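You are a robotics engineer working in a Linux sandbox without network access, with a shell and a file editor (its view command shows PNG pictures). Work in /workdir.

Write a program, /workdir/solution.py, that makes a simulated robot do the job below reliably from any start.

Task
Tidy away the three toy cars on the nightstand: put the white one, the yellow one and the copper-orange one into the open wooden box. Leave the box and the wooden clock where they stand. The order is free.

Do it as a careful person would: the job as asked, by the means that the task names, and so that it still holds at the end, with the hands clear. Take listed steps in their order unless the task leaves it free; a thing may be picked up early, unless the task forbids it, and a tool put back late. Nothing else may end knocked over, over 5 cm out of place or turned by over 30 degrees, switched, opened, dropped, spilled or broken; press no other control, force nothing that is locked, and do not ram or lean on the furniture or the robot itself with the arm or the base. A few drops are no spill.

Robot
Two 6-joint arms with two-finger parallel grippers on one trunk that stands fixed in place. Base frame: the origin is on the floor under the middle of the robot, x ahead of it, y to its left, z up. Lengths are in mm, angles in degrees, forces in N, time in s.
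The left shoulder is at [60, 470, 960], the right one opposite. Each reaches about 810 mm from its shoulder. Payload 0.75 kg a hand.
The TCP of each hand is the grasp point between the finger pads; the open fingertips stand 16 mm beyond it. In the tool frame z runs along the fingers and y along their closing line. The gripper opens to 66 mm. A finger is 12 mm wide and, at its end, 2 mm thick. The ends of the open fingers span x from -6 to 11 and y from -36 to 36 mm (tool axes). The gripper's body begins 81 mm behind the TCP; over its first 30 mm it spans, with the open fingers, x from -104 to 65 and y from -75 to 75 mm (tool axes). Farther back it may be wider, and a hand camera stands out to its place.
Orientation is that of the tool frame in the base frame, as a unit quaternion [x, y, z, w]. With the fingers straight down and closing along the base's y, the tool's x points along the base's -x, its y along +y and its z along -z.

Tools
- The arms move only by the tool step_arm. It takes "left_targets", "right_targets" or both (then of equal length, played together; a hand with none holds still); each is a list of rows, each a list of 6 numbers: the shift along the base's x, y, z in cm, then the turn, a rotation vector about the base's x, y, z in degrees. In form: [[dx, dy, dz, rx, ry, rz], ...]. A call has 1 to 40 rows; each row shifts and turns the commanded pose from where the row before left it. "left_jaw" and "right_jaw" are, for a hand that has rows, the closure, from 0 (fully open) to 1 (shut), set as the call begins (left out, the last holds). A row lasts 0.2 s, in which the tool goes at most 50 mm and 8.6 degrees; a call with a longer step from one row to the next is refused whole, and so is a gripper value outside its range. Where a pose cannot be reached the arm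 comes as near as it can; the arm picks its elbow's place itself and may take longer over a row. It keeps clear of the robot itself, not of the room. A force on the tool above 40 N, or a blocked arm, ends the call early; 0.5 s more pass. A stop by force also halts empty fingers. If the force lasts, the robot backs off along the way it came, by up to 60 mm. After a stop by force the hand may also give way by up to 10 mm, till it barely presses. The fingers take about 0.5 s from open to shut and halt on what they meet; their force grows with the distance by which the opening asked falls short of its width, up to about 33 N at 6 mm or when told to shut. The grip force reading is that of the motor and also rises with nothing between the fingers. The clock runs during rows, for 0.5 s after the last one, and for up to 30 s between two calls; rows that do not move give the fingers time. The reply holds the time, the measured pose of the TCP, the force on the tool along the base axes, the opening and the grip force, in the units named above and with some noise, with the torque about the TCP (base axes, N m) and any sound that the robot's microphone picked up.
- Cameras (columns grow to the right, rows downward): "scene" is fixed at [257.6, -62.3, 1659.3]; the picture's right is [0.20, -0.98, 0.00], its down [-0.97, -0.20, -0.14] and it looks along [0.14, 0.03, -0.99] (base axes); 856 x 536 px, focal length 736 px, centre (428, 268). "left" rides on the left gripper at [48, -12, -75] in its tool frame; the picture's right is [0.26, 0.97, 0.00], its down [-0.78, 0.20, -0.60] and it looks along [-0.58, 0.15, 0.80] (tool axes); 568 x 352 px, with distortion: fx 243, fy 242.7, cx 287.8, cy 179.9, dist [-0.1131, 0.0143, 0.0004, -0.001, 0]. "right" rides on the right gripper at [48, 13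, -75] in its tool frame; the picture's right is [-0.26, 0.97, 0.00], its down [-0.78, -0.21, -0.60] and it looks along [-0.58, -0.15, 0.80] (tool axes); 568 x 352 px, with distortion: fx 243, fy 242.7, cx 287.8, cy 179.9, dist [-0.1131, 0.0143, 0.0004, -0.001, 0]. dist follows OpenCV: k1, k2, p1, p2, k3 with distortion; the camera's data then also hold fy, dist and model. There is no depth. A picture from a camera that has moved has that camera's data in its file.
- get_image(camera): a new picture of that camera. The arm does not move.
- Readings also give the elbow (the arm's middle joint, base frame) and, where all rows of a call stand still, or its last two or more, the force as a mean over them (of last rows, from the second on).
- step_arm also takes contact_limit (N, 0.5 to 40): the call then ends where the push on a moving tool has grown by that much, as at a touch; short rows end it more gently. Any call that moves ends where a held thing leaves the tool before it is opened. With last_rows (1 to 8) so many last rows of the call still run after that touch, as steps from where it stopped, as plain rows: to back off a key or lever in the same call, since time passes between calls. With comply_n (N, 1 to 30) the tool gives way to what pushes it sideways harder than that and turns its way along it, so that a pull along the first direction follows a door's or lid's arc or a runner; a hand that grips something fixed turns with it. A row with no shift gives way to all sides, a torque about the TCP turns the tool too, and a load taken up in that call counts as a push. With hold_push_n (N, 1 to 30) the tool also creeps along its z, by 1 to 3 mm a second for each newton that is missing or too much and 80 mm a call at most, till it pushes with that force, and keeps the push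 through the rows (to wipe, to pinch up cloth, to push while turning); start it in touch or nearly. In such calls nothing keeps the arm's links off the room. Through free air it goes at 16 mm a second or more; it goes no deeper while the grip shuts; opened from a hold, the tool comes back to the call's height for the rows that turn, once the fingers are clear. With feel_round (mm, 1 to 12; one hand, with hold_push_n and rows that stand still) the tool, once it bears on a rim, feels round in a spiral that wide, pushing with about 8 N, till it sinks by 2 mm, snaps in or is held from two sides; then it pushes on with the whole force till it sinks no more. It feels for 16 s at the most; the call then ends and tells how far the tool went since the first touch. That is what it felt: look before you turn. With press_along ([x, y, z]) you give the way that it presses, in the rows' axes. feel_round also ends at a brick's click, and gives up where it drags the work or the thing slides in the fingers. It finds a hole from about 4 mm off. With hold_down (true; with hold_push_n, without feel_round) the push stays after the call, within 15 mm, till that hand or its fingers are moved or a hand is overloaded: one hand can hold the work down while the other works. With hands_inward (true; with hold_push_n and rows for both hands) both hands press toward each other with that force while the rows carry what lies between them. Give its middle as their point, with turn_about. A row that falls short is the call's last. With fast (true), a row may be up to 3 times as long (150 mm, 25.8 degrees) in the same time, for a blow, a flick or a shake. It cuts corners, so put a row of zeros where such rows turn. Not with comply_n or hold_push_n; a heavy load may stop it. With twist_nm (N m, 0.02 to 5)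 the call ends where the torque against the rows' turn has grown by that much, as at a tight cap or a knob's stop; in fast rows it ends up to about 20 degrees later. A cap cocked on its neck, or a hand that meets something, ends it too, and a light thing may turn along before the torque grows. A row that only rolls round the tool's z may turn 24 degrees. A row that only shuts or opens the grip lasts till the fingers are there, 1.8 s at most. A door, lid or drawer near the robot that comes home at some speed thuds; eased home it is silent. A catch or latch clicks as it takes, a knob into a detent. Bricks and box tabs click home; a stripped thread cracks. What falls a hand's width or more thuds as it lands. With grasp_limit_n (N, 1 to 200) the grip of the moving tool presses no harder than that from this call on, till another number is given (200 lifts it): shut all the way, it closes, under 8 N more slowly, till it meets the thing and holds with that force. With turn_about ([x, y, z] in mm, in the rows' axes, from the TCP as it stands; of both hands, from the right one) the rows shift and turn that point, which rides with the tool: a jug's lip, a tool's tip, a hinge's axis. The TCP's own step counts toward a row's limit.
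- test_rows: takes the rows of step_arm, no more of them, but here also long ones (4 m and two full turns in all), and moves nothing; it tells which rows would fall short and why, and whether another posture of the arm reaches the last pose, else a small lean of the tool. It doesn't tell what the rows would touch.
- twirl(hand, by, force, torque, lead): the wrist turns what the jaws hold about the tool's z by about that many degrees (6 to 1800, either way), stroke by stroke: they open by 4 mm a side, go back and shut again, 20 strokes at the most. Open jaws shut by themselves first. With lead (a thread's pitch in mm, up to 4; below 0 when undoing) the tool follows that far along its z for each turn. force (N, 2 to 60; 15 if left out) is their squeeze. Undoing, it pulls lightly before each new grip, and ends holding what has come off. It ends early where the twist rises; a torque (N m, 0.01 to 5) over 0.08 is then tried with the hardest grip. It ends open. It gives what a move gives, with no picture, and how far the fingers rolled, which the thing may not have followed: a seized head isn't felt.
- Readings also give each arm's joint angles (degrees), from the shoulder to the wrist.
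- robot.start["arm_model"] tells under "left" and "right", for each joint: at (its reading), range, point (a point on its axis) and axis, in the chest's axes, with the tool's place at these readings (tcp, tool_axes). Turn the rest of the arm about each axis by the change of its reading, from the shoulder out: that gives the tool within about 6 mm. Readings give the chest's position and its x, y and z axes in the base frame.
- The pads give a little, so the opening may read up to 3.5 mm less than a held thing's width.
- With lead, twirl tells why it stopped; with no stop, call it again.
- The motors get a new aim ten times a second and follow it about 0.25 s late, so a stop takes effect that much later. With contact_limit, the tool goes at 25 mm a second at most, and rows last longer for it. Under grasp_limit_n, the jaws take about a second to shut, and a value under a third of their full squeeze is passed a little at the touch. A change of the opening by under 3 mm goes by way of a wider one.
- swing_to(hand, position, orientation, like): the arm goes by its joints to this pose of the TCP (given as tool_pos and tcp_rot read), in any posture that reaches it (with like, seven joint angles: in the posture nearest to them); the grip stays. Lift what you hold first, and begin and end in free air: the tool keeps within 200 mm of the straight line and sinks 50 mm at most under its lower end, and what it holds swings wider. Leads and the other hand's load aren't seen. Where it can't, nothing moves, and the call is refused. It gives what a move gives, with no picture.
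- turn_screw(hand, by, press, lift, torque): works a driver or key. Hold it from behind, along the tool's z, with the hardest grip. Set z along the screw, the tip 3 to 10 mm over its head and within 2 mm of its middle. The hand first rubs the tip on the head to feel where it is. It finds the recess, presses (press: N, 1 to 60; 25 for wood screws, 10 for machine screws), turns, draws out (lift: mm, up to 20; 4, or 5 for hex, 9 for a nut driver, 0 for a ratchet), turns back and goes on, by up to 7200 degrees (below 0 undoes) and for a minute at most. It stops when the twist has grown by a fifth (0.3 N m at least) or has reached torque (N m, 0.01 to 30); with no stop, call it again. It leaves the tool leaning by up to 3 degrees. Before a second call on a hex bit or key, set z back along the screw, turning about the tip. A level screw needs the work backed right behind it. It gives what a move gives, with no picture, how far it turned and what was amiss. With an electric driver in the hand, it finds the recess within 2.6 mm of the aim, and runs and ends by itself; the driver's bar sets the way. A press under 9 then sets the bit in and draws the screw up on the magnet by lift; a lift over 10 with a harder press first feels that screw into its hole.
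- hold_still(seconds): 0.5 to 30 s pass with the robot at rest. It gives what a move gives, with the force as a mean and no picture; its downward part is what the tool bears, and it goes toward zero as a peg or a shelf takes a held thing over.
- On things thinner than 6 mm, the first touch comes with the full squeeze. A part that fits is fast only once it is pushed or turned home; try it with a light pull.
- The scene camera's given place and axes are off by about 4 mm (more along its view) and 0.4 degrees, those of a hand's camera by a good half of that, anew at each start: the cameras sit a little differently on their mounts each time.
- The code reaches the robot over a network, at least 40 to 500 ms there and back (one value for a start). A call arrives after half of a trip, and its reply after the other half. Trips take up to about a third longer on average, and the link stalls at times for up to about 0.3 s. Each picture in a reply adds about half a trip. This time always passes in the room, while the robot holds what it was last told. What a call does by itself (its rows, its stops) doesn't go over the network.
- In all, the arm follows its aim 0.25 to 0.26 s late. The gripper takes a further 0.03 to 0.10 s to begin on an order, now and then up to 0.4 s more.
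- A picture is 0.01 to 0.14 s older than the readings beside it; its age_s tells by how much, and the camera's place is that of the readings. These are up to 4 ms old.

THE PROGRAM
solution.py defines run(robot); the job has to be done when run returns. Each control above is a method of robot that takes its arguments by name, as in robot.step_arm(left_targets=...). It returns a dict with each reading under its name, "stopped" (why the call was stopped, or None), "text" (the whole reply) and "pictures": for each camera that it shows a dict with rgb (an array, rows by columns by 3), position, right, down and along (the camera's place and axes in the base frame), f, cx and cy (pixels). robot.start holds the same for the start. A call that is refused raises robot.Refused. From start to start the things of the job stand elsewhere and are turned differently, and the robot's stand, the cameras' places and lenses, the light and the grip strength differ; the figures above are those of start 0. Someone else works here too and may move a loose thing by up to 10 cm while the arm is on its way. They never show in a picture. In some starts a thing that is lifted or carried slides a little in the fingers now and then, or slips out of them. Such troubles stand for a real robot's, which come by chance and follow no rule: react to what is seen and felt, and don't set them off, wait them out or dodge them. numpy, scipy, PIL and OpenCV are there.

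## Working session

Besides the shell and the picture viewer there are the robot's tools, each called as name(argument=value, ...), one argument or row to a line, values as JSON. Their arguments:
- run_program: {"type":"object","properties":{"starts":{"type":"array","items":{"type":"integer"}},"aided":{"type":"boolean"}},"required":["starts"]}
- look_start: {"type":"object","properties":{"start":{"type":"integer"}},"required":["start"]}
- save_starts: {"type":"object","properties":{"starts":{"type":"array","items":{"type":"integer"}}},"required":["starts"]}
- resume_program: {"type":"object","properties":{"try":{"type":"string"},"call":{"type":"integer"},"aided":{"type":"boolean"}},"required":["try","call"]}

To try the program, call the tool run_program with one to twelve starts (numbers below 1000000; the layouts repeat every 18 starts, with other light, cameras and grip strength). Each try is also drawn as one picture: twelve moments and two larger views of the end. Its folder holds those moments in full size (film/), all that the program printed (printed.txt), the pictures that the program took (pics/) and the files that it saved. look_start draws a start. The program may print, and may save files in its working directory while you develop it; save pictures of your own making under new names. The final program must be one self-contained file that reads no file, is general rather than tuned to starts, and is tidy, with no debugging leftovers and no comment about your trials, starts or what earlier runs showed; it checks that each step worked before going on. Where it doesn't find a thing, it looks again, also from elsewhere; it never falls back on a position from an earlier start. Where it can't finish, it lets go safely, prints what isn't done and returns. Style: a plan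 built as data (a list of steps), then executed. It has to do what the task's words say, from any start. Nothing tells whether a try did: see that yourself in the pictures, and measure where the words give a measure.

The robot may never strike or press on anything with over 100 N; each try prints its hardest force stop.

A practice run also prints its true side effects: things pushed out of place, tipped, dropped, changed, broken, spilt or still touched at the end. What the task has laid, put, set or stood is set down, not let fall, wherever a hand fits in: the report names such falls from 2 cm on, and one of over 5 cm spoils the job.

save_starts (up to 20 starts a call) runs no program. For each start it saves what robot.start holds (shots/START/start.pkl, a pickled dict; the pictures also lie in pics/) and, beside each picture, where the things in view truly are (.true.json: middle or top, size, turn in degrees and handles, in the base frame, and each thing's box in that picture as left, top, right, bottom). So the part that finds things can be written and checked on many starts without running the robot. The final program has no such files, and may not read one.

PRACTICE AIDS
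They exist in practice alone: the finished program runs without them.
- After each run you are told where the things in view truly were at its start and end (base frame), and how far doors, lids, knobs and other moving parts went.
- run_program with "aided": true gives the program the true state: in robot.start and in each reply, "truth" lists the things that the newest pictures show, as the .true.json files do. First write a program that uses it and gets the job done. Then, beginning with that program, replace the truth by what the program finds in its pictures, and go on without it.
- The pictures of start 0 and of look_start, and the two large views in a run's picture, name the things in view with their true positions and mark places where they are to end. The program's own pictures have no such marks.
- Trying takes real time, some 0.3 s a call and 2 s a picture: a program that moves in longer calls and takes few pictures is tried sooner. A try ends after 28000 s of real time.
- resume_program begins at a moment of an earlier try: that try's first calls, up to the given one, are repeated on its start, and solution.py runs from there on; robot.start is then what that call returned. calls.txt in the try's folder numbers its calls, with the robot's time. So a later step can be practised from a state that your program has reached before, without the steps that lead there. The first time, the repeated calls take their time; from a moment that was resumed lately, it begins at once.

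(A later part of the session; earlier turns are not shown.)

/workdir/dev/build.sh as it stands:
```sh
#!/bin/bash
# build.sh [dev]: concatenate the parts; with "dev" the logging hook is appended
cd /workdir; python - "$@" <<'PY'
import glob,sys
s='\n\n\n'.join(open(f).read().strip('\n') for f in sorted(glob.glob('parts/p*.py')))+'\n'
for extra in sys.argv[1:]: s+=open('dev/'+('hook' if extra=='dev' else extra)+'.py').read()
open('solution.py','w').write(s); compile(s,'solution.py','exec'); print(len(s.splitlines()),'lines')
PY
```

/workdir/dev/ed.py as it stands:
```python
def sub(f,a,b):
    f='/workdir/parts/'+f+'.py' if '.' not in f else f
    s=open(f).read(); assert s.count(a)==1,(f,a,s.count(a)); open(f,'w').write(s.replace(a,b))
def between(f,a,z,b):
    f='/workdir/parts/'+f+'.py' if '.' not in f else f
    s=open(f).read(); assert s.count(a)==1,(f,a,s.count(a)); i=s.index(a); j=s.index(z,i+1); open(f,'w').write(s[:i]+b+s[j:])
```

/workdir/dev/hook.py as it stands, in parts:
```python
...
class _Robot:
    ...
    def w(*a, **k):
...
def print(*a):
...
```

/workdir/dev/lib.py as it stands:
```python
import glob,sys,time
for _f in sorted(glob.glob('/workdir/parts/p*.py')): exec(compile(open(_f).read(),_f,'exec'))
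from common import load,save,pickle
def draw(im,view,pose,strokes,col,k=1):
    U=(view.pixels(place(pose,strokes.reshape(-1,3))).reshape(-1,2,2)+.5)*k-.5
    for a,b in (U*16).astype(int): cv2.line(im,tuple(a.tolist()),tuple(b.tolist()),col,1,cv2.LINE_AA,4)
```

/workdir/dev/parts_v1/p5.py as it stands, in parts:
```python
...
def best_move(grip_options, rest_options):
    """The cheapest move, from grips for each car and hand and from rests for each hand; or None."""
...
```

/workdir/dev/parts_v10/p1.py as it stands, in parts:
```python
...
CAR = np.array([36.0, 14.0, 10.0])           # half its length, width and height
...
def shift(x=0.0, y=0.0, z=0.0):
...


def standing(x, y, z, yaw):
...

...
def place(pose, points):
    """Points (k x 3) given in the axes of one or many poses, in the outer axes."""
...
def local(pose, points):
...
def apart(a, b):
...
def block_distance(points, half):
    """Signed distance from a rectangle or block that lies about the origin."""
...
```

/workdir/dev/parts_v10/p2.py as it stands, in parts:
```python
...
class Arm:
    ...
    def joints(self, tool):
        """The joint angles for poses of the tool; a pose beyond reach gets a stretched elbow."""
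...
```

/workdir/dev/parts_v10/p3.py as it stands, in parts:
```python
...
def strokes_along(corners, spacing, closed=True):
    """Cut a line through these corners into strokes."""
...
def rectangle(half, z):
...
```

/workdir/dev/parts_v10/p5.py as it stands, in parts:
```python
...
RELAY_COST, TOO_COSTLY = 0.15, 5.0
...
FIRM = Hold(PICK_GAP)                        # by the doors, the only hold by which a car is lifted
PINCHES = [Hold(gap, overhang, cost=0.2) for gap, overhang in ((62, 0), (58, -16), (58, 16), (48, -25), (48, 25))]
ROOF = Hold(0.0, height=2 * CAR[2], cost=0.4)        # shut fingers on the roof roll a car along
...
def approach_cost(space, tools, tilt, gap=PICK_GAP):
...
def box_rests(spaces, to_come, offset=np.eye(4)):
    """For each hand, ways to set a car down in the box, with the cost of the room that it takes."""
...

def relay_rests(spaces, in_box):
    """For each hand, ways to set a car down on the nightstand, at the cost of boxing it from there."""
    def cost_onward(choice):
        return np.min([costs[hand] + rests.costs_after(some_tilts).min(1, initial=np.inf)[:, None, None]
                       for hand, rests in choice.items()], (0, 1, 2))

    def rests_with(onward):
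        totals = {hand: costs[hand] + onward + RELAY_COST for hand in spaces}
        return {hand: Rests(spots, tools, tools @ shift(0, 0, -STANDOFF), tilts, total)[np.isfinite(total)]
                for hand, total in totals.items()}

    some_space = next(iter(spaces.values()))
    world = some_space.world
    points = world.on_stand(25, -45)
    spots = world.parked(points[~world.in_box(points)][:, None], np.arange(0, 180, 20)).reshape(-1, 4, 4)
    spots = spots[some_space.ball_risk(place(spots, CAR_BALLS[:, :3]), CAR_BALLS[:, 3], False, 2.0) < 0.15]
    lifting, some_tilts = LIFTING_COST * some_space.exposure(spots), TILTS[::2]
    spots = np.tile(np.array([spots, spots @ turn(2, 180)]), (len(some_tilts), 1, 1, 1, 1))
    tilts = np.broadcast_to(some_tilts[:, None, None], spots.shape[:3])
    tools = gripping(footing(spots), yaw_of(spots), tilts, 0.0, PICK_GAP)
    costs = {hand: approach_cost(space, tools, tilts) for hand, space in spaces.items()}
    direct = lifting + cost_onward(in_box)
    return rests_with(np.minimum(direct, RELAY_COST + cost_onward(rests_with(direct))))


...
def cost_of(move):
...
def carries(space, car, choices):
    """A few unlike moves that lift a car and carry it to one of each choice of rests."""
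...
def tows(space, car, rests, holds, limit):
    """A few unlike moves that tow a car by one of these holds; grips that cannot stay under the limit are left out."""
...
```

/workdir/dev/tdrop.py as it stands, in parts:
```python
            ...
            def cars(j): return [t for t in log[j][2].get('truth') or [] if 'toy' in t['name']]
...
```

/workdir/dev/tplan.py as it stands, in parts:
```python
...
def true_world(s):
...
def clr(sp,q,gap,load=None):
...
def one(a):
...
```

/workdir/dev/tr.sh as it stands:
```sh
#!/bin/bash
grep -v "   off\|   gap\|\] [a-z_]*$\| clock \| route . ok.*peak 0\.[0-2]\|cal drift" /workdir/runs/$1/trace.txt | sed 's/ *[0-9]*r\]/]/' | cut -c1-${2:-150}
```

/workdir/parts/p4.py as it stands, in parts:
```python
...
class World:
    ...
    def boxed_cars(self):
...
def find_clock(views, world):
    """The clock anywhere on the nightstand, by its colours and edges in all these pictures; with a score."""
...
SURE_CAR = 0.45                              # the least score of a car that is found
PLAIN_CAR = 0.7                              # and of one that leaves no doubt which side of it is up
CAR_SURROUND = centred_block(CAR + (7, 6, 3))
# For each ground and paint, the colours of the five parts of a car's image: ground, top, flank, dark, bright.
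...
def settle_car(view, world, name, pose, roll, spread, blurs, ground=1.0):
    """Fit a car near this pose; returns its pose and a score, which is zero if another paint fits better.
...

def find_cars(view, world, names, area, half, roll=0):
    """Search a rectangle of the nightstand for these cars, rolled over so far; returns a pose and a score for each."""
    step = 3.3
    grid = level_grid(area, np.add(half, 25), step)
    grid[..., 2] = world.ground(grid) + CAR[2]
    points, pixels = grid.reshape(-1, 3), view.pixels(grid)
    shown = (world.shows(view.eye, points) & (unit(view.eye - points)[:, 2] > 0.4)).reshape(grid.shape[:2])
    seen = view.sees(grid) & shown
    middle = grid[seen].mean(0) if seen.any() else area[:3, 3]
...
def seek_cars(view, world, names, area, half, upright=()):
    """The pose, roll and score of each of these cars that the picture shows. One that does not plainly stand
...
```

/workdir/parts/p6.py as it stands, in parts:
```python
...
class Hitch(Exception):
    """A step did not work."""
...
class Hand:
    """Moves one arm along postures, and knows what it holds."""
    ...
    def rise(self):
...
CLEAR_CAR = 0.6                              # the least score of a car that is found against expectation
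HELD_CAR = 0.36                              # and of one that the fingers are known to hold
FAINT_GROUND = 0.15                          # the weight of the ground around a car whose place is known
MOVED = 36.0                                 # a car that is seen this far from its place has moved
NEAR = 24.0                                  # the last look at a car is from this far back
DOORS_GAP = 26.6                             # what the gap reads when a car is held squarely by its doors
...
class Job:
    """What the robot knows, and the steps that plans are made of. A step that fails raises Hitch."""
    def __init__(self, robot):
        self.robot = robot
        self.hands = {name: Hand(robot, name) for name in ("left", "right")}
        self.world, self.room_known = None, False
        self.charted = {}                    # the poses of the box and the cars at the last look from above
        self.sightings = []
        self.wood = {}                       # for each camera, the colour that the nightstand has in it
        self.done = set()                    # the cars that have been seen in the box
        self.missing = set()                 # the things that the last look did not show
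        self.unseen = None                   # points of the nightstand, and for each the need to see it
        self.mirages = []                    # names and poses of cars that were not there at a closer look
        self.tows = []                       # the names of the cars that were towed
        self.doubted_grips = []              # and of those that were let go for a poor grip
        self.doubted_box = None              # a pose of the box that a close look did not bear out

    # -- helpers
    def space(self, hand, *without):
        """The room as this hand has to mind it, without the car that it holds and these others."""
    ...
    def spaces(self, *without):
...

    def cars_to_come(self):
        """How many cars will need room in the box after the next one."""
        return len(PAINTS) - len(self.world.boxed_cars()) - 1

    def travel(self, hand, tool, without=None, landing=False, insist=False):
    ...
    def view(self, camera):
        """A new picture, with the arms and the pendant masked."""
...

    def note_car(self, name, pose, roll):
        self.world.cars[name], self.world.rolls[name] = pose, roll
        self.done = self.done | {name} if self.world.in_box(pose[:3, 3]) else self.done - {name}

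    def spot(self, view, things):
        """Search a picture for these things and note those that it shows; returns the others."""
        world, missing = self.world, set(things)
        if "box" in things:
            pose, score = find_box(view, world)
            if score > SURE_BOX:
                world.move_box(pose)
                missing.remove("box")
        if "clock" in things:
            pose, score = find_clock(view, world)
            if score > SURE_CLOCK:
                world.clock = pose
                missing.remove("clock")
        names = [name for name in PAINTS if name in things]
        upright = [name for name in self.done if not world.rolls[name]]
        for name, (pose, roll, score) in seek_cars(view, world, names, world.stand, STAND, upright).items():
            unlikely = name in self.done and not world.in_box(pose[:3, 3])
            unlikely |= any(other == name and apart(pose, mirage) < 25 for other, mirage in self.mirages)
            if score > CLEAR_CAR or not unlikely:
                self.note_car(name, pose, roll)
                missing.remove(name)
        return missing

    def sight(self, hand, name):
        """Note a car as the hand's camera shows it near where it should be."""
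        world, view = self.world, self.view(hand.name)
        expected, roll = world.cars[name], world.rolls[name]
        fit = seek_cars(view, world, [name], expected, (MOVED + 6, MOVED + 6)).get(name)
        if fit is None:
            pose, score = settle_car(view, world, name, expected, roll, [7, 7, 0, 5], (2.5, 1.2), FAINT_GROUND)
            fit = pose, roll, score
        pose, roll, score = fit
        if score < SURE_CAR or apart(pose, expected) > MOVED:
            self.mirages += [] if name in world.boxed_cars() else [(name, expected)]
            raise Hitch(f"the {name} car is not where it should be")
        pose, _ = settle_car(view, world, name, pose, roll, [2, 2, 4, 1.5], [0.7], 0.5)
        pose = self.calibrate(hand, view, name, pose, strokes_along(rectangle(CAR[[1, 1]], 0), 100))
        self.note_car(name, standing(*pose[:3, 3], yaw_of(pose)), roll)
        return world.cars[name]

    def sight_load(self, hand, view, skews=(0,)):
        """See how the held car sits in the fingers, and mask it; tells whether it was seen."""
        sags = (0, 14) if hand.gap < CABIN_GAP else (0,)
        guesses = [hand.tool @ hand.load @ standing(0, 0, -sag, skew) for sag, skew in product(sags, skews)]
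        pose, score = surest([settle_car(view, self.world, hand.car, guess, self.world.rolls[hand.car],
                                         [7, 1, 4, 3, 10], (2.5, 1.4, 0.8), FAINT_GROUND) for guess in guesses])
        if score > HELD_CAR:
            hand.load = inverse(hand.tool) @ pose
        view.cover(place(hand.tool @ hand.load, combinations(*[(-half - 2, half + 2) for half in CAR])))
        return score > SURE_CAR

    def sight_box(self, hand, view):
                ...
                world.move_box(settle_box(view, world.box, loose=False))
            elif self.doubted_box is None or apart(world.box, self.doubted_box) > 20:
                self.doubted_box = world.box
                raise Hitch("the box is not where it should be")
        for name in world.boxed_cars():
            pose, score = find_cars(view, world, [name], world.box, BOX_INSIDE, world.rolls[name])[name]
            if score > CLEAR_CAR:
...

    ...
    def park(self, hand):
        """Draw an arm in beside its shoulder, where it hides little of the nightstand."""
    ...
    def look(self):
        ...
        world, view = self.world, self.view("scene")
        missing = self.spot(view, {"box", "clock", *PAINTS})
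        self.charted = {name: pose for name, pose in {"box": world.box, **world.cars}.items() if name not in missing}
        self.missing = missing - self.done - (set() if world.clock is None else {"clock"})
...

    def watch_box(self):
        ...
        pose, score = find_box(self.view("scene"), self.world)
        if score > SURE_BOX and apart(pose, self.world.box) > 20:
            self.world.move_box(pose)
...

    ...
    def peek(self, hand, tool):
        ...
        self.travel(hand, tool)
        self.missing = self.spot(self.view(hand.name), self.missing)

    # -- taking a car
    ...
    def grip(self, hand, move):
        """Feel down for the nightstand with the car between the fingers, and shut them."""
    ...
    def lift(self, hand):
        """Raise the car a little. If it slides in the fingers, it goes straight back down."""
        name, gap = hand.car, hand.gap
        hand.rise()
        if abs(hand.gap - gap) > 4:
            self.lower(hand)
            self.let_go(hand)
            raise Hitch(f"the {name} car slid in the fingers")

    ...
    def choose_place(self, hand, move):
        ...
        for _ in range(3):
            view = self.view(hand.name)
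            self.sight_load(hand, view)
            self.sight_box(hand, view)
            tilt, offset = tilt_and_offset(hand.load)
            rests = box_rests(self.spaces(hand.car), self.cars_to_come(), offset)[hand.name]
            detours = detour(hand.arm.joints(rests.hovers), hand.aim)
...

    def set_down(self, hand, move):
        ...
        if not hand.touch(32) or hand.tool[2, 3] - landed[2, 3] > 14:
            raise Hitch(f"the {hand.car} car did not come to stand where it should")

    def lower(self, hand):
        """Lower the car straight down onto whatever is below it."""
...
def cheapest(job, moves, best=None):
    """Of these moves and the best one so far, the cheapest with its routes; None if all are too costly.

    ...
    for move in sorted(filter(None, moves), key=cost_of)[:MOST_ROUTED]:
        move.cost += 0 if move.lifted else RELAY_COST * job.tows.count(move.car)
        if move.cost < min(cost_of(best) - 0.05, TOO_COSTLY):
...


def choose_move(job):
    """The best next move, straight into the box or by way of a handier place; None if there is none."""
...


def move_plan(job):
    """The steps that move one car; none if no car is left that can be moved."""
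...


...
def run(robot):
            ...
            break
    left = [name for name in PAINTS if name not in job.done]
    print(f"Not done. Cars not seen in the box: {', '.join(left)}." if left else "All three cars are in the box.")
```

```bash
cd /workdir/dev; cat tplan.py tdrop.py; grep -h "slipped" ../runs/0[123]*/printed.txt | wc -l
```

```text
# tplan.py [-r] [-m SEED] layouts: dry run of the planner on the true world; -m moves one thing by up to 10 cm first
from lib import *
import os
CLK={0:(603,-372),6:(668,-305),9:(699,173)}
def true_world(s):
    d,T=load(s); g=lambda n:[t for t in T+load((s+18)%36)[1] if n in t['name']]
    L=g('pend')[0]; B=g('box')[0]; K=g('clock'); K=K[0]['centre'] if K else CLK[s%18]
    St=standing(*L['centre'][:2],TOP,L['yaw']+90)@shift(-10,-49)
    w=World(standing(*L['centre'][:2],0,0),St,standing(*B['centre'][:2],TOP,B['yaw']),standing(*K[:2],TOP+100,L['yaw']+90))
    C=g('toy'); C=[c for i,c in enumerate(C) if all(np.hypot(*np.subtract(c['centre'],o['centre'])[:2])>8 for o in C[:i])]; assert len(C)==3,(s,C)
    w.cars={n:standing(*c['centre'][:2],TOP+10,c['yaw']) for n,c in zip(PAINTS,C)}; w.rolls={n:0 for n in PAINTS}
    return d,w
def clr(sp,q,gap,load=None):
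    m,r=sp.arm.balls(q,gap)
    if load is not None: m=np.concatenate([m,place(sp.arm.tool(q)@load,CAR_BALLS[:,:3])],-2); r=np.r_[r,[14]*4]
    D=[(f(local(P,m))-r).min() for P,f,_ in sp.obstacles]
    return f"L{D[0]:.0f} B{D[1]:.0f} K{D[3]:.0f} C{min(D[6:-7]+[999]):.0f} o{min([D[2]]+D[4:6]+D[-7:]):.0f} J{joint_room(q).min():.0f}"
def disturb(w,rng,what):
    for _ in range(999):
        n=what or rng.choice(list(PAINTS)); a=rng.uniform(0,6.28); r=rng.uniform(50,100); P=shift(r*np.cos(a),r*np.sin(a))@(w.box if n=='box' else w.cars[n])@turn(2,rng.uniform(-30,30))
        pts=place(P,strokes_along(rectangle(BOX if n=='box' else CAR,0),8)[:,0])
        ok=block_distance(local(w.stand,pts),STAND).max()<-5 and block_distance(local(w.clock,pts),CLOCK[:2]).min()>15
        if n!='box': ok&=block_distance(local(w.box,pts),BOX).min()>15
        ok&=all(block_distance(local(c,pts),CAR[:2]).min()>15 and (n!='box' or block_distance(local(P,c[:3,3]),BOX)>0) for m,c in w.cars.items() if m!=n)
        if ok:
            if n=='box': w.box=P
            else: w.cars[n]=P
            return f'moved {n} to {P[:2,3].round()}'
def one(a):
    s,seed=a; d,w=true_world(s); job=Job(type('R',(),{'start':d})); job.world=w
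    out=[f'=== {s} seed {seed} box {w.box[:2,3]} {yaw_of(w.box):.0f} '+(disturb(w,np.random.default_rng(seed*100+s),'box' if BOXMOVE else None) or '' if seed else '')]
    Hand.follow=lambda h,p,pace=0:(setattr(h,'aim',p[-1]),setattr(h,'joints',p[-1]))
    for h in job.hands.values(): job.park(h)
    for it in range(8):
        if len(w.boxed_cars())==3: break
        t0=time.time(); m=choose_move(job)
        if m is None: out.append('  STUCK '+str({n:w.cars[n][:2,3].round().tolist() for n in w.cars if n not in w.boxed_cars()})); break
        h=job.hands[m.hand]; a=h.arm; sp=job.space(h,m.car); load=load_at(m.tilt); rest=m.rest; inb=w.in_box(rest.spots[:3,3]); tow=not m.lifted
        o=f"  {m.car[0]}{w.cars[m.car][:2,3].round().astype(int)} {m.hand[0]} {'BOX' if inb else 'tow%d/%d'%(m.hold.gap,m.hold.overhang) if tow else 'rel'} {m.cost:.2f} (routes {route_cost(job,m) if ROUTES else 0:.2f}) s{wrap(np.degrees(np.arctan2(m.grip[1,1],m.grip[0,1]))-90-yaw_of(w.cars[m.car]),180):.0f} r{np.degrees(np.arcsin(m.grip[2,1])):.0f} {m.tilt:.0f}->{rest.tilts:.0f} at {(local(w.box,rest.spots[:3,3]) if inb else rest.spots[:3,3])[:2].round().astype(int)}"
        o+=' |grip '+clr(sp,a.joints(m.grip@shift(0,0,-np.arange(0,61,10.))),m.hold.gap)+f' {time.time()-t0:.0f}s'
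        out.append(o); w.cars[m.car]=rest.spots
    return '\n'.join(out)
ROUTES='-r' in sys.argv; BOXMOVE='-b' in sys.argv
if __name__=='__main__':
    from multiprocessing import Pool
    A=[a for a in sys.argv[1:] if a not in('-r','-b')]; seeds=[0]
    if '-m' in A: i=A.index('-m'); seeds=[int(x) for x in A[i+1].split(',')]; del A[i:i+2]
    for o in Pool(int(os.environ.get("NP",2))).imap(one,[(int(a),sd) for sd in seeds for a in A or range(18)]): print(o,flush=True)
from lib import *
import re
rows=[]
for f in sorted(glob.glob('/workdir/runs/0*/log.pkl')):
    run=f.split('/')[-2]
    if int(run[:3])<12 or int(run[:3])==23: continue
    if 'slipped out' not in open(f.replace('log.pkl','trace.txt')).read(): continue
    log=pickle.load(open(f,'rb'))
    for i,(n,kw,r) in enumerate(log):
        if n=='step_arm' and r.get('stopped') and 'left the tool' in r['stopped']:
            h='left' if 'left hand' in r['stopped'] else 'right'
            p=np.array(r[h+'_tool_pos']); 
            prev=[t for t in log[i-1][2].get('truth') or [] if 'toy' in t['name']]
            pp=np.array(log[i-1][2].get(h+'_tool_pos',p))
            held=min(prev,key=lambda t:np.linalg.norm(t['centre']-pp)) if prev else None
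            def cars(j): return [t for t in log[j][2].get('truth') or [] if 'toy' in t['name']]
            others=[t['centre'] for j in range(max(i-40,0),i) for t in cars(j) if t['centre'][2]<715 and np.linalg.norm(t['centre']-np.array(log[j][2].get(h+'_tool_pos',[0,0,0])))>60 and j>i-3]
            after=None
            for j in range(i+1,min(i+12,len(log))):
                c=[t for t in cars(j) if all(np.linalg.norm(np.subtract(t['centre'],o))>8 for o in others)]
                if c: after=min(c,key=lambda t:np.linalg.norm((t['centre']-p)[:2])); break
            print(run,i,kw.get('step'),h[0],p.round(),'tilt',held and held.get('tilt'),'->',after and (after['centre'],after.get('tilt')),after and round(np.linalg.norm((after['centre']-p)[:2])))
46
```

```bash
cd /workdir/dev; python - <<'EOF'
from ed import *
sub('p6','''HELD_CAR = 0.36                              # and of one that the fingers are known to hold
''','''KNOWN_CAR = 0.36                             # and of one that is known to be in the fingers or in the box
''')
sub('p6','if score > HELD_CAR:','if score > KNOWN_CAR:')
sub('p6','''MOVED = 36.0                                 # a car that is seen this far from its place has moved
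''','''STRAYED, MOVED = 20.0, 36.0                  # a thing that is seen so far from its place may have moved, has moved
''')
sub('p6','''        self.missing = set()                 # the things that the last look did not show
''','''        self.unsettled = set()               # the cars that have been lifted and not set down since
        self.missing = set()                 # the things that the last look did not show
        self.clock_views = []                # the last picture from above, and others that the clock was sought in
''')
sub('p6','''        self.doubted_box = None              # a pose of the box that a close look did not bear out
''','''        self.doubted_places = []             # poses of things that a close look did not bear out
''')
sub('p6','''    def cars_to_come(self):
        """How many cars will need room in the box after the next one."""
        return len(PAINTS) - len(self.world.boxed_cars()) - 1
''','''    def cars_to_come(self, car):
        """How many cars will need room in the box after this one."""
        return len(PAINTS) - len({car, *self.world.boxed_cars()})
''')
sub('p6','self.cars_to_come(), offset)','self.cars_to_come(hand.car), offset)')
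sub('p6','''    def note_car(self''','''    def doubt(self, thing, pose):
        """Ask for a new look from above at a thing that seems to have left its place, once for each place."""
        if all(apart(pose, other) > STRAYED for other in self.doubted_places):
            self.doubted_places.append(pose)
            raise Hitch(f"the {thing} may have been moved")

    def note_car(self''')
sub('p6','find_clock(view, world)','find_clock(self.clock_views, world)')
sub('p6','''                self.note_car(name, pose, roll)
                missing.remove(name)
        return missing
''','''                self.note_car(name, pose, roll)
                missing.remove(name)
        for name in missing & set(world.boxed_cars()):
            pose, roll, score = car_in_place(view, world, name)
            if score > KNOWN_CAR:
                self.note_car(name, pose, roll)
                missing.remove(name)
        return missing
''')
between('p6','''        expected, roll = world.cars[name], world.rolls[name]''','''        pose, _ = settle_car(view, world, name, pose, roll, [2, 2, 4, 1.5]''','''        expected = world.cars[name]
        fits = seek_cars(view, world, [name], expected, (MOVED + 6, MOVED + 6))
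        pose, roll, score = fits.get(name) or car_in_place(view, world, name)
        if score < (KNOWN_CAR if world.in_box(pose[:3, 3]) else SURE_CAR) or apart(pose, expected) > MOVED:
            self.mirages += [] if name in world.boxed_cars() else [(name, expected)]
            raise Hitch(f"the {name} car is not where it should be")
        if name in self.charted and apart(pose, expected) > STRAYED:
            self.doubt(f"{name} car", expected)
''')
sub('p6','''            elif self.doubted_box is None or apart(world.box, self.doubted_box) > 20:
                self.doubted_box = world.box
                raise Hitch("the box is not where it should be")
        for name in world.boxed_cars():
''','''            else:
                self.doubt("box", world.box)
        for name in set(world.boxed_cars()) - {hand.car}:
''')
sub('p6','''        missing = self.spot(view, {"box", "clock", *PAINTS})
''','''        self.clock_views[:1] = [view]
        missing = self.spot(view, {"box", "clock", *PAINTS})
''')
sub('p6','apart(pose, self.world.box) > 20:','apart(pose, self.world.box) > STRAYED:')
sub('p6','''        self.missing = self.spot(self.view(hand.name), self.missing)
''','''        view = self.view(hand.name)
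        self.clock_views += [view] if "clock" in self.missing else []
        self.missing = self.spot(view, self.missing)
''')
sub('p6','''        name, gap = hand.car, hand.gap
        hand.rise()
''','''        name, gap = hand.car, hand.gap
        self.done.discard(name)
        self.unsettled.add(name)
        hand.rise()
''')
sub('p6','''            raise Hitch(f"the {hand.car} car did not come to stand where it should")
''','''            raise Hitch(f"the {hand.car} car did not come to stand where it should")
        self.unsettled.discard(hand.car)
''')
between('p6','def choose_move(job):','def move_plan(job):','''def best_move(job, cars):
    """The best move of one of these cars, straight to its place in the box or by way of a handier one, or None."""
    world = job.world
    in_box = box_rests(job.spaces(*cars), job.cars_to_come(cars[0]))
    if cars[0] in world.boxed_cars():
        relays = {hand: replace(rests, costs=3 * (rests.costs + RELAY_COST)) for hand, rests in in_box.items()}
    else:
        relays = relay_rests(job.spaces(*cars), in_box)
    takes = [(job.space(hand, car), car, name) for name, hand in job.hands.items() for car in cars]
    best = cheapest(job, [move for space, car, hand in takes
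                          for move in carries(space, car, [in_box[hand], relays[hand]])])
    for holds in ([FIRM], PINCHES, [ROOF]):
        limit = min(cost_of(best) - 0.05, TOO_COSTLY)
        best = cheapest(job, [move for space, car, hand in takes if holds[0] is not ROOF or not world.rolls[car]
                              for move in tows(space, car, relays[hand], holds, limit)], best)
    return best


def choose_move(job):
    """The next move, or None. A car that has slipped into the box comes first: it has yet to be set down."""
    fallen = [[car] for car in sorted(job.done & job.unsettled)]
    loose = [car for car in job.world.cars if car not in job.world.boxed_cars()]
    moves = (best_move(job, cars) for cars in (*fallen, loose) if cars and job.world.box is not None)
    return next(filter(None, moves), None)


''')
sub('p6','''    left = [name for name in PAINTS if name not in job.done]
    print(f"Not done. Cars not seen in the box: {', '.join(left)}." if left else "All three cars are in the box.")''','''    undone = [f"Not done: the {name} car " + ("fell into the box." if name in job.done else "is not seen in the box.")
              for name in PAINTS if name not in job.done - job.unsettled]
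    print("\\n".join(undone) or "All three cars are set down in the box.")''')
sub('p4','''def find_cars(view''','''def car_in_place(view, world, name):
    """The pose, roll and score of a car where it is thought to be, whatever lies around it."""
    roll = world.rolls[name]
    pose, score = settle_car(view, world, name, world.cars[name], roll, [7, 7, 0, 5], (2.5, 1.2), FAINT_GROUND)
    return pose, roll, score


def find_cars(view''')
sub('p6','''FAINT_GROUND = 0.15                          # the weight of the ground around a car whose place is known
''','')
sub('p4','''CAR_SURROUND = ''','''FAINT_GROUND = 0.15                          # the weight of the ground around a car whose place is known
CAR_SURROUND = ''')
EOF
cat > tfall.py <<'EOF'
from tplan import *
def fall(a):
    s,seed=a; rng=np.random.default_rng(seed*100+s); d,w=true_world(s); job=Job(type('R',(),{'start':d})); job.world=w
    Hand.follow=lambda h,p,pace=0:(setattr(h,'aim',p[-1]),setattr(h,'joints',p[-1]))
    for h in job.hands.values(): job.park(h)
    k=rng.integers(3)
    for n in list(PAINTS)[1:1+k]:
        R=box_rests(job.spaces(n),job.cars_to_come(n)); r=min(R.values(),key=lambda r:r.costs.min(initial=9)); w.cars[n]=r.spots[r.costs.argmin()]
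    while 1:
        x,y,yaw=rng.uniform((-50,-90,0),(50,90,360)); P=w.box@standing(x,y,18,yaw); pts=place(P,strokes_along(rectangle(CAR,0),8)[:,0])
        if w.in_box(pts).all() and all(block_distance(local(c,pts),CAR[:2]).min()>0 for c in w.cars.values()): break
    w.cars['white']=P; o=f'{s} others {k} at {x:.0f},{y:.0f}|{yaw%180:.0f}:'
    for it in range(4):
        m=best_move(job,['white'])
        if m is None: o+=' STUCK'; break
        o+=f" {'LIFT' if m.lifted else 'tow'}{m.hold.gap:.0f}/{m.hold.overhang:.0f} {m.cost:.2f} "+clr(job.space(job.hands[m.hand],'white'),job.hands[m.hand].arm.joints(m.grip@shift(0,0,-np.arange(0,61,10.))),m.hold.gap).split(' K')[0]+';'
        if m.lifted: break
        w.cars['white']=m.rest.spots; job.tows.append('white')
    return o
if __name__=='__main__':
    from multiprocessing import Pool
    for o in Pool(2).imap(fall,[(s,int(sd)) for sd in sys.argv[1:] for s in range(18)]): print(o,flush=True)
EOF
export OMP_NUM_THREADS=1 OPENBLAS_NUM_THREADS=1; time python tfall.py 1 2
```

```text
0 others 2 at -14,31|4: tow0/0 1.22 L54 B25; tow0/0 1.30 L52 B31; tow0/0 1.45 L52 B31; tow0/0 1.60 L52 B31;
1 others 0 at -14,51|33: LIFT50/0 0.67 L19 B10;
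2 others 1 at 9,58|107: LIFT50/0 0.65 L16 B6;
3 others 1 at 16,36|158: LIFT50/0 0.68 L16 B6;
4 others 2 at 20,-79|170: STUCK
5 others 0 at -10,-53|138: LIFT50/0 1.24 L17 B3;
6 others 1 at 4,33|94: LIFT50/0 0.52 L82 B11;
7 others 0 at -2,0|85: LIFT50/0 1.78 L15 B2;
8 others 0 at 3,10|148: LIFT50/0 0.55 L30 B10;
9 others 1 at 10,-55|55: LIFT50/0 2.42 L8 B3;
10 others 1 at 1,38|1: LIFT50/0 0.27 L52 B17;
11 others 1 at -8,-18|158: LIFT50/0 0.26 L46 B14;
12 others 0 at -24,-34|80: LIFT50/0 1.37 L23 B6;
13 others 0 at -1,21|103: LIFT50/0 1.01 L14 B9;
14 others 0 at -36,-12|73: LIFT50/0 3.61 L82 B1;
15 others 1 at -9,-51|156: LIFT50/0 1.77 L19 B9;
16 others 0 at 1,18|108: LIFT50/0 0.62 L27 B12;
17 others 0 at 1,-36|71: LIFT50/0 0.52 L37 B13;
0 others 0 at 7,9|10: LIFT50/0 0.34 L38 B16;
1 others 0 at 4,-2|33: LIFT50/0 0.29 L29 B13;
2 others 0 at -6,57|67: LIFT50/0 0.82 L20 B9;
3 others 0 at -18,65|43: LIFT50/0 1.82 L5 B3;
4 others 2 at 21,45|157: tow0/0 2.31 L41 B17; LIFT50/0 2.01 L12 B4;
5 others 1 at -8,-66|167: LIFT50/0 1.25 L7 B6;
6 others 1 at 19,66|90: LIFT50/0 1.65 L15 B8;
7 others 0 at -1,69|27: LIFT50/0 2.88 L-2 B1;
8 others 2 at 10,74|17: tow0/0 2.07 L22 B11; LIFT50/0 1.81 L1 B2;
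9 others 2 at 2,-67|8: LIFT50/0 2.88 L17 B3;
10 others 0 at 18,-15|42: LIFT50/0 0.41 L59 B13;
11 others 0 at -12,-52|51: LIFT50/0 0.56 L22 B10;
12 others 0 at -21,-3|103: LIFT50/0 1.76 L12 B5;
13 others 0 at 21,-17|143: LIFT50/0 2.23 L9 B2;
14 others 0 at -3,59|167: LIFT50/0 0.78 L88 B11;
15 others 2 at 2,-76|164: LIFT50/0 3.19 L3 B-0;
16 others 2 at 11,77|20: LIFT50/0 2.69 L11 B1;
17 others 2 at 22,73|1: LIFT50/0 2.77 L24 B2;
real	2m26.043s
user	4m38.067s
sys	0m4.007s
```

```bash
cd /workdir/dev; python - <<'EOF'
from ed import *
sub('p6','''    if cars[0] in world.boxed_cars():
        relays = {hand: replace(rests, costs=3 * (rests.costs + RELAY_COST)) for hand, rests in in_box.items()}
    else:
        relays = relay_rests(job.spaces(*cars), in_box)
''','''    relays = (relays_in_box if cars[0] in world.boxed_cars() else relays_on_stand)(job.spaces(*cars), in_box)
''')
sub('p5','def relay_rests(spaces, in_box):','''def relays_in_box(spaces, in_box):
    """For each hand, ways to leave a car in the box, at the cost of taking it from there and setting it down."""
    onward = {hand: approach_cost(spaces[hand], rests.tools, rests.tilts) for hand, rests in in_box.items()}
    return {hand: replace(rests, costs=rests.costs + onward[hand] + 2 * RELAY_COST) for hand, rests in in_box.items()}


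def relays_on_stand(spaces, in_box):''')
EOF
export OMP_NUM_THREADS=1 OPENBLAS_NUM_THREADS=1; python - <<'EOF'
from tfall import *
for a in [(0,1),(8,2),(9,1)]: print(fall(a))
EOF
./build.sh dev; sed -n 48,58p ../runs/030_start290/calls.txt | cut -c1-150
```

```text
0 others 2 at -14,31|4: tow0/0 1.47 L54 B25; tow0/0 1.54 L52 B31; tow0/0 1.69 L52 B31; tow0/0 1.84 L52 B31;
8 others 2 at 10,74|17: LIFT50/0 2.62 L11 B1;
9 others 1 at 10,-55|55: LIFT50/0 2.42 L8 B3;
2024 lines
48 113.4 s step_arm
49 117.6 s step_arm
50 121.3 s step_arm
51 122.7 s hold_still
52 127.2 s step_arm
53 130.4 s step_arm
54 130.4 s get_image
55 144.7 s step_arm
56 147.7 s step_arm
57 150.3 s step_arm
58 152.7 s step_arm
```

```bash
cd /workdir/dev; python - <<'EOF'
from ed import *
sub('p6','RELAY_COST * job.tows.count(move.car)','RELAY_COST * job.tows.count(move.car) ** 2')
EOF
cat > fallen.py <<'EOF'

_init = Job.__init__
def _init2(s, r):
    _init(s, r); s.unsettled.add('copper')
Job.__init__ = _init2
EOF
./build.sh dev fallen
```

```text
2029 lines
```

resume_program(
  try="030_start290",
  call=53,
  aided=true,
)

```text
start 290: the program ran to its end; ended at 809 s after 304 calls; force stops 0; side effects: none; picture: runs/031_start290/film.png
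truly, at the start (base frame, mm): toy car middle [353.0, 71.0, 703.0], turned -166.0 degrees; wooden box middle [403.0, -182.0, 724.0], turned -73.0 degrees; toy car middle [411.0, 5.0, 703.0], turned 24.0 degrees; toy car middle [356.0, -424.0, 703.0], turned -27.0 degrees; cage pendant middle [467.0, -136.0, 1248.0], turned -85.0 degrees; wooden clock middle [554.0, -372.0, 791.0], turned -90.0 degrees; front wheel middle [375.0, -434.0, 697.0], turned to 0.0 degrees (shut 0.0, open 360.0); rear wheel middle [337.0, -415.0, 697.0], turned to 0.0 degrees (shut 0.0, open 360.0); front wheel middle [333.0, 66.0, 697.0], turned to 0.0 degrees (shut 0.0, open 360.0); rear wheel middle [373.0, 76.0, 697.0], turned to 0.0 degrees (shut 0.0, open 360.0); rear wheel middle [392.0, -4.0, 697.0], turned to -0.0 degrees (shut 0.0, open 360.0); front wheel middle [430.0, 13.0, 697.0], turned to -0.0 degrees (shut 0.0, open 360.0)
truly, at the end (base frame, mm): toy car middle [455.0, -165.0, 711.0], turned -70.0 degrees; wooden box middle [403.0, -182.0, 724.0], turned -73.0 degrees; toy car middle [356.0, -206.0, 711.0], turned 104.0 degrees; toy car middle [408.0, -188.0, 711.0], turned -84.0 degrees; wooden clock middle [554.0, -372.0, 791.0], turned -90.0 degrees; rear wheel middle [361.0, -227.0, 705.0], turned to -162.6 degrees (shut 0.0, open 360.0); front wheel middle [410.0, -209.0, 705.0], turned to 10.1 degrees (shut 0.0, open 360.0); front wheel middle [351.0, -186.0, 705.0], turned to 115.9 degrees (shut 0.0, open 360.0); front wheel middle [462.0, -185.0, 705.0], turned to 24.4 degrees (shut 0.0, open 360.0)
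truly, parts that move: front wheel turns from 0 (shut) to 360 (open) degrees: 0 at the start, 0 to 0 on the way, 0 at the end; rear wheel turns from 0 (shut) to 360 (open) degrees: 0 at the start, 0 to 0 on the way, 0 at the end; front wheel turns from 0 (shut) to 360 (open) degrees: 0 at the start, 0 to 0 on the way, 0 at the end; rear wheel turns from 0 (shut) to 360 (open) degrees: 0 at the start, 0 to 0 on the way, 0 at the end; rear wheel turns from 0 (shut) to 360 (open) degrees: -0 at the start, -0 to -0 on the way, -0 at the end; front wheel turns from 0 (shut) to 360 (open) degrees: -0 at the start, -0 to -0 on the way, -0 at the end; front wheel turns from 0 (shut) to 360 (open) degrees: 0 at the start, 0 to 0 on the way, 0 at the end; rear wheel turns from 0 (shut) to 360 (open) degrees: 0 at the start, -162.6 to 0 on the way, -162.6 at the end
All three cars are set down in the box.
```

```bash
cd /workdir/dev; ./tr.sh 031_start290 170 | grep -v "  box (\|set_down gripz" | head -32; grep -c peek ../runs/031_start290/trace.txt; cat ../runs/031_start290/printed.txt; awk -F'[][ ]+' '$2>=54 && $2<=95' ../runs/030_start290/trace.txt | grep "cars r" | sed 's/ *[0-9]*r\]/]/' | cut -c1-150 | head -40
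```

```text
[  1    0s]  room (462,-131,-0|11)  stand (452,-175,691|0) 0.32
[  2    0s]  room (462,-131,-0|11)  stand (452,-175,691|0) 0.32
[  3    0s]  cars r0 w (343,76,701|-166) err(-10,5|-0) 0.56; y (346,-421,701|-27) err(-10,3|-0) 0.64; c (334,-210,709|16) err(-11,4|-2) 0.37;
[  3    0s]  cars r180 w (525,-134,701|-162) err(180,80|0) 0.44; y (343,-422,701|154) err(-13,2|1) 0.66; c (544,-314,701|-180) err(188,110|27) 0.42;
[  3    0s]  cars r90 w (532,-374,701|90) err(176,50|-63) 0.25; y (371,-433,701|45) err(15,-9|72) 0.31; c (546,-316,701|99) err(190,108|-54) 0.29;
[  3    0s]  cars r270 w (349,-262,701|-162) err(4,-48|-0) 0.29; y (346,-414,701|153) err(-10,10|-0) 0.31; c (527,-305,701|-3) err(182,-91|-21) 0.26;
[  3    0s]  cars r120 w (342,76,701|-167) err(-11,5|-1) 0.40; y (345,-422,701|-32) err(-11,2|-5) 0.53; c (532,-438,701|119) err(176,-14|-34) 0.37;
[  3    0s]  cars r240 w (343,75,701|15) err(-10,4|1) 0.38; y (344,-421,701|157) err(-12,3|4) 0.53; c (532,-439,701|-61) err(176,-15|-34) 0.39;
[  8  154s]  cars r0 c (471,-109,709|0) err(126,105|-18) 0.25;
[  8  154s]  cars r180 c (474,-109,709|-1) err(129,105|-19) 0.34;
[  8  154s]  cars r90 c (470,-109,709|-173) err(125,105|-11) 0.40;
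[  8  154s]  cars r270 c (471,-108,709|7) err(126,106|-11) 0.37;
[  8  154s]  cars r120 c (471,-108,709|6) err(126,106|-12) 0.33;
[  8  154s]  cars r240 c (471,-108,709|-173) err(126,106|-11) 0.36;
[ 15  177s]  cars r0 c (361,-221,709|-79) err(16,-7|83) 0.24;
[ 15  177s]  cars r180 c (526,-416,701|-75) err(170,8|-48) 0.30;
[ 15  177s]  cars r90 c (524,-305,701|-106) err(179,-91|56) 0.36;
[ 15  177s]  cars r270 c (522,-351,701|-87) err(166,73|-60) 0.16;
[ 15  177s]  cars r120 c (525,-354,701|91) err(169,70|-62) 0.26;
[ 15  177s]  cars r240 c (527,-414,701|-83) err(171,10|-56) 0.16;
[ 22  200s]  cars r0 c (345,-161,709|12) err(-0,53|-6) 0.38;
[ 22  200s]  cars r180 c (369,-162,709|-169) err(24,52|-7) 0.34;
[ 22  200s]  cars r90 c (380,-150,709|12) err(35,64|-6) 0.25;
[ 22  200s]  cars r270 c (379,-149,709|-160) err(34,65|2) 0.26;
[ 22  200s]  cars r120 c (380,-152,709|1) err(35,62|-17) 0.32;
[ 22  200s]  cars r240 c (357,-160,709|-165) err(12,54|-3) 0.29;
[ 28  219s]  cars r0 c (341,-212,709|19) err(-4,2|1) 0.44;
[ 28  219s]  cars r180 c (259,-271,701|103) err(-86,-57|85) 0.37;
[ 28  219s]  cars r90 c (262,-275,701|-80) err(-83,-61|82) 0.16;
[ 28  219s]  cars r270 c (582,-171,701|-61) err(237,43|-79) 0.23;
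[ 28  219s]  cars r120 c (259,-275,701|-70) err(-86,-61|-88) 0.30;
[ 28  219s]  cars r240 c (365,-207,709|-170) err(20,7|-8) 0.29;
12
All three cars are set down in the box.
[ 54  130s]  cars r0 w (343,76,701|-166) err(-10,5|0) 0.56; y (346,-421,701|-27) err(-10,3|-0) 0.64; c (334,-210,709|16) err(-11,4|-2) 0.37;
[ 54  130s]  cars r180 w (521,-142,701|-129) err(176,72|33) 0.41; y (343,-421,701|153) err(-13,3|0) 0.65; c (336,-210,709|-163) err(-9,4|-1) 0.31;
[ 54  130s]  cars r90 w (388,-250,701|17) err(43,-36|-1) 0.31; y (348,-416,701|-26) err(-8,8|1) 0.30; c (517,-399,701|91) err(161,25|-62) 0.31;
[ 54  130s]  cars r270 w (388,-250,701|-164) err(43,-36|-2) 0.33; y (367,-430,701|-0) err(11,-6|27) 0.28; c (518,-315,701|-92) err(162,109|-65) 0.24;
[ 54  130s]  cars r120 w (342,76,701|-167) err(-11,5|-1) 0.39; y (345,-422,701|-29) err(-11,2|-2) 0.53; c (523,-343,701|89) err(167,81|-64) 0.38;
[ 54  130s]  cars r240 w (343,75,701|15) err(-10,4|1) 0.37; y (344,-421,701|157) err(-12,3|4) 0.53; c (523,-379,701|-91) err(167,45|-64) 0.42;
[ 59  153s]  cars r0 c (470,-109,709|-2) err(125,105|-20) 0.23;
[ 59  153s]  cars r180 c (475,-110,709|2) err(130,104|-16) 0.33;
[ 59  153s]  cars r90 c (469,-109,709|-174) err(124,105|-12) 0.40;
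[ 59  153s]  cars r270 c (470,-107,709|6) err(125,107|-12) 0.37;
[ 59  153s]  cars r120 c (470,-108,709|7) err(125,106|-11) 0.35;
[ 59  153s]  cars r240 c (469,-109,709|-169) err(124,105|-7) 0.40;
[ 66  176s]  cars r0 c (518,-451,701|101) err(162,-27|-52) 0.42;
[ 66  176s]  cars r180 c (514,-448,701|102) err(158,-24|-51) 0.49;
[ 66  176s]  cars r90 c (514,-414,701|81) err(158,10|-72) 0.44;
[ 66  176s]  cars r270 c (515,-411,701|-99) err(159,13|-72) 0.44;
[ 66  176s]  cars r120 c (514,-419,701|82) err(158,5|-71) 0.47;
[ 66  176s]  cars r240 c (516,-457,701|-74) err(160,-33|-47) 0.46;
[ 72  200s]  cars r0 c (339,-211,709|19) err(-6,3|1) 0.35;
[ 72  200s]  cars r180 c (528,-338,701|110) err(172,86|-43) 0.37;
[ 72  200s]  cars r90 c (523,-342,701|91) err(167,82|-62) 0.38;
[ 72  200s]  cars r270 c (523,-342,701|-89) err(167,82|-62) 0.36;
[ 72  200s]  cars r120 c (526,-340,701|91) err(170,84|-62) 0.38;
[ 72  200s]  cars r240 c (527,-340,701|-89) err(171,84|-62) 0.32;
[ 80  231s]  cars r0 c (345,-161,709|10) err(-0,53|-8) 0.40;
[ 80  231s]  cars r180 c (322,-245,709|70) err(-23,-31|52) 0.33;
[ 80  231s]  cars r90 c (379,-152,709|7) err(34,62|-11) 0.32;
[ 80  231s]  cars r270 c (342,-162,709|-155) err(-3,52|7) 0.27;
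[ 80  231s]  cars r120 c (340,-165,709|-156) err(-5,49|6) 0.26;
[ 80  231s]  cars r240 c (341,-161,709|-155) err(-4,53|7) 0.28;
[ 87  255s]  cars r0 c (361,-221,709|-79) err(16,-7|83) 0.21;
[ 87  255s]  cars r180 c (523,-370,701|94) err(167,54|-59) 0.35;
[ 87  255s]  cars r90 c (523,-416,701|96) err(167,8|-57) 0.37;
[ 87  255s]  cars r270 c (523,-416,701|-84) err(167,8|-57) 0.39;
[ 87  255s]  cars r120 c (524,-356,701|90) err(168,68|-63) 0.45;
[ 87  255s]  cars r240 c (524,-358,701|-90) err(168,66|-63) 0.42;
[ 93  279s]  cars r0 c (341,-212,709|19) err(-4,2|1) 0.46;
[ 93  279s]  cars r180 c (259,-268,701|-72) err(-86,-54|90) 0.37;
[ 93  279s]  cars r90 c (528,-338,701|98) err(172,86|-55) 0.00;
[ 93  279s]  cars r270 c (526,-340,701|-89) err(170,84|-62) 0.00;
```

```bash
cd /workdir/dev; ./tr.sh 031_start290 170 | grep -v "  box (\|set_down gripz\|cars r[1-9]" | sed -n 8,30p; python pics.py 31:290 | cut -c1-600
```

```text
[ 35  242s]  cars r0 c (337,-209,709|20) err(-8,5|2) 0.39;
[ 44  272s]  cars r0 c (337,-262,701|-175) err(-8,-48|-13) 0.24;
[ 52  300s]  cars r0 c (516,-289,701|169) err(171,-75|-29) 0.31;
[ 58  322s]  cars r0 c (340,-204,709|19) err(-5,10|1) 0.32;
[ 61  338s] MOVE yellow right cost 0.50 skew 0 roll 0 tilt -5->-5 grip (346,-422,707|153) rest (382,-332,701|-60) TOW 50.0/0.0
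[ 66  352s]  cars r0 y (354,-423,701|-26) err(-2,1|1) 0.88;
[ 66  352s]  sighted (345,-421,703|-27) err(-11,3|0) in tool [-8.9  3.6 61.3]
[ 68  355s]  cars r0 y (346,-422,701|-27) err(-10,2|0) 0.85;
[ 68  355s]  sighted (345,-421,704|-27) err(-11,3|0) in tool [-0.  -0.6 29.8]
[ 68  355s] grip gripz 710.0 restz 715.5 tilt -5->-5 cost 0.50
[ 79  366s]    touch True z 708.7 2.9/7 2.5/7 3.7/8 2.8/8 0.7/17 -0.1/-3 -0.1/-8 -0.2/-11 -1.2/-10
[ 80  367s]    shut 0.0 -> 26.5
[ 90  381s]    touch True z 710.6 3.3/7 1.3/9 0.5/17 -0.3/-4 -0.2/-9 -1.3/-11
[ 94  387s]  cars r0 y (380,-327,701|-59) err(-9,5|0) 0.86;
[ 94  387s]  sighted (380,-327,704|-59) err(-9,5|-0) in tool [ 4.3  5.1 72. ]
[ 97  392s]  cars r0 w (343,76,701|-166) err(-10,5|-0) 0.56; y (380,-329,701|-59) err(-9,3|0) 0.58; c (334,-210,709|17) err(-11,4|-1) 0.38;
[102  414s]  cars r0 c (461,-106,709|-174) err(116,108|-12) 0.15;
[110  441s]  cars r0 c (341,-159,709|12) err(-4,55|-6) 0.31;
[117  465s]  cars r0 c (522,-418,701|-76) err(133,-86|-17) 0.35;
[123  485s]  cars r0 c (334,-214,709|18) err(-11,-0|0) 0.55;
[125  498s]  route r ok x0.02 L47 B1 K142 C67 o63 J4 peak 0.87 to [ 339. -202.  803.]
[125  498s] MOVE copper right cost 0.97 skew 0 roll -10 tilt 0->-1 grip (333,-213,719|-162) rest (337,-203,709|107) BOX
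[130  512s]  cars r0 c (333,-213,709|17) err(-12,1|-1) 0.58;
1 scene find_room [([554.0, -372.0], -90.0)]; 2 scene find_room ; 3 scene look ; 8 left peek ; 15 right peek ; 22 left peek ; 28 right peek ; 35 right peek ; 44 right peek ; 52 left peek ; 58 right peek ; 65 scene watch_box ; 66 right choose_grip ; 68 right close_in ; 94 right confirm ; 97 scene look ; 102 left peek ; 110 left peek ; 117 right peek ; 123 right peek ; 129 scene watch_box ; 130 right choose_grip ; 132 right close_in ; 147 right choose_place ; 163 right confirm ; 166 scene look ; 170 scene watch_box ; 171 right choose_grip ; 173 right close_in ; 189 right choose_place ; 206 right
```

```bash
cd /workdir/dev; python pics.py 31:290 3 22 28 35 123 132
```

```text
(no output)
```

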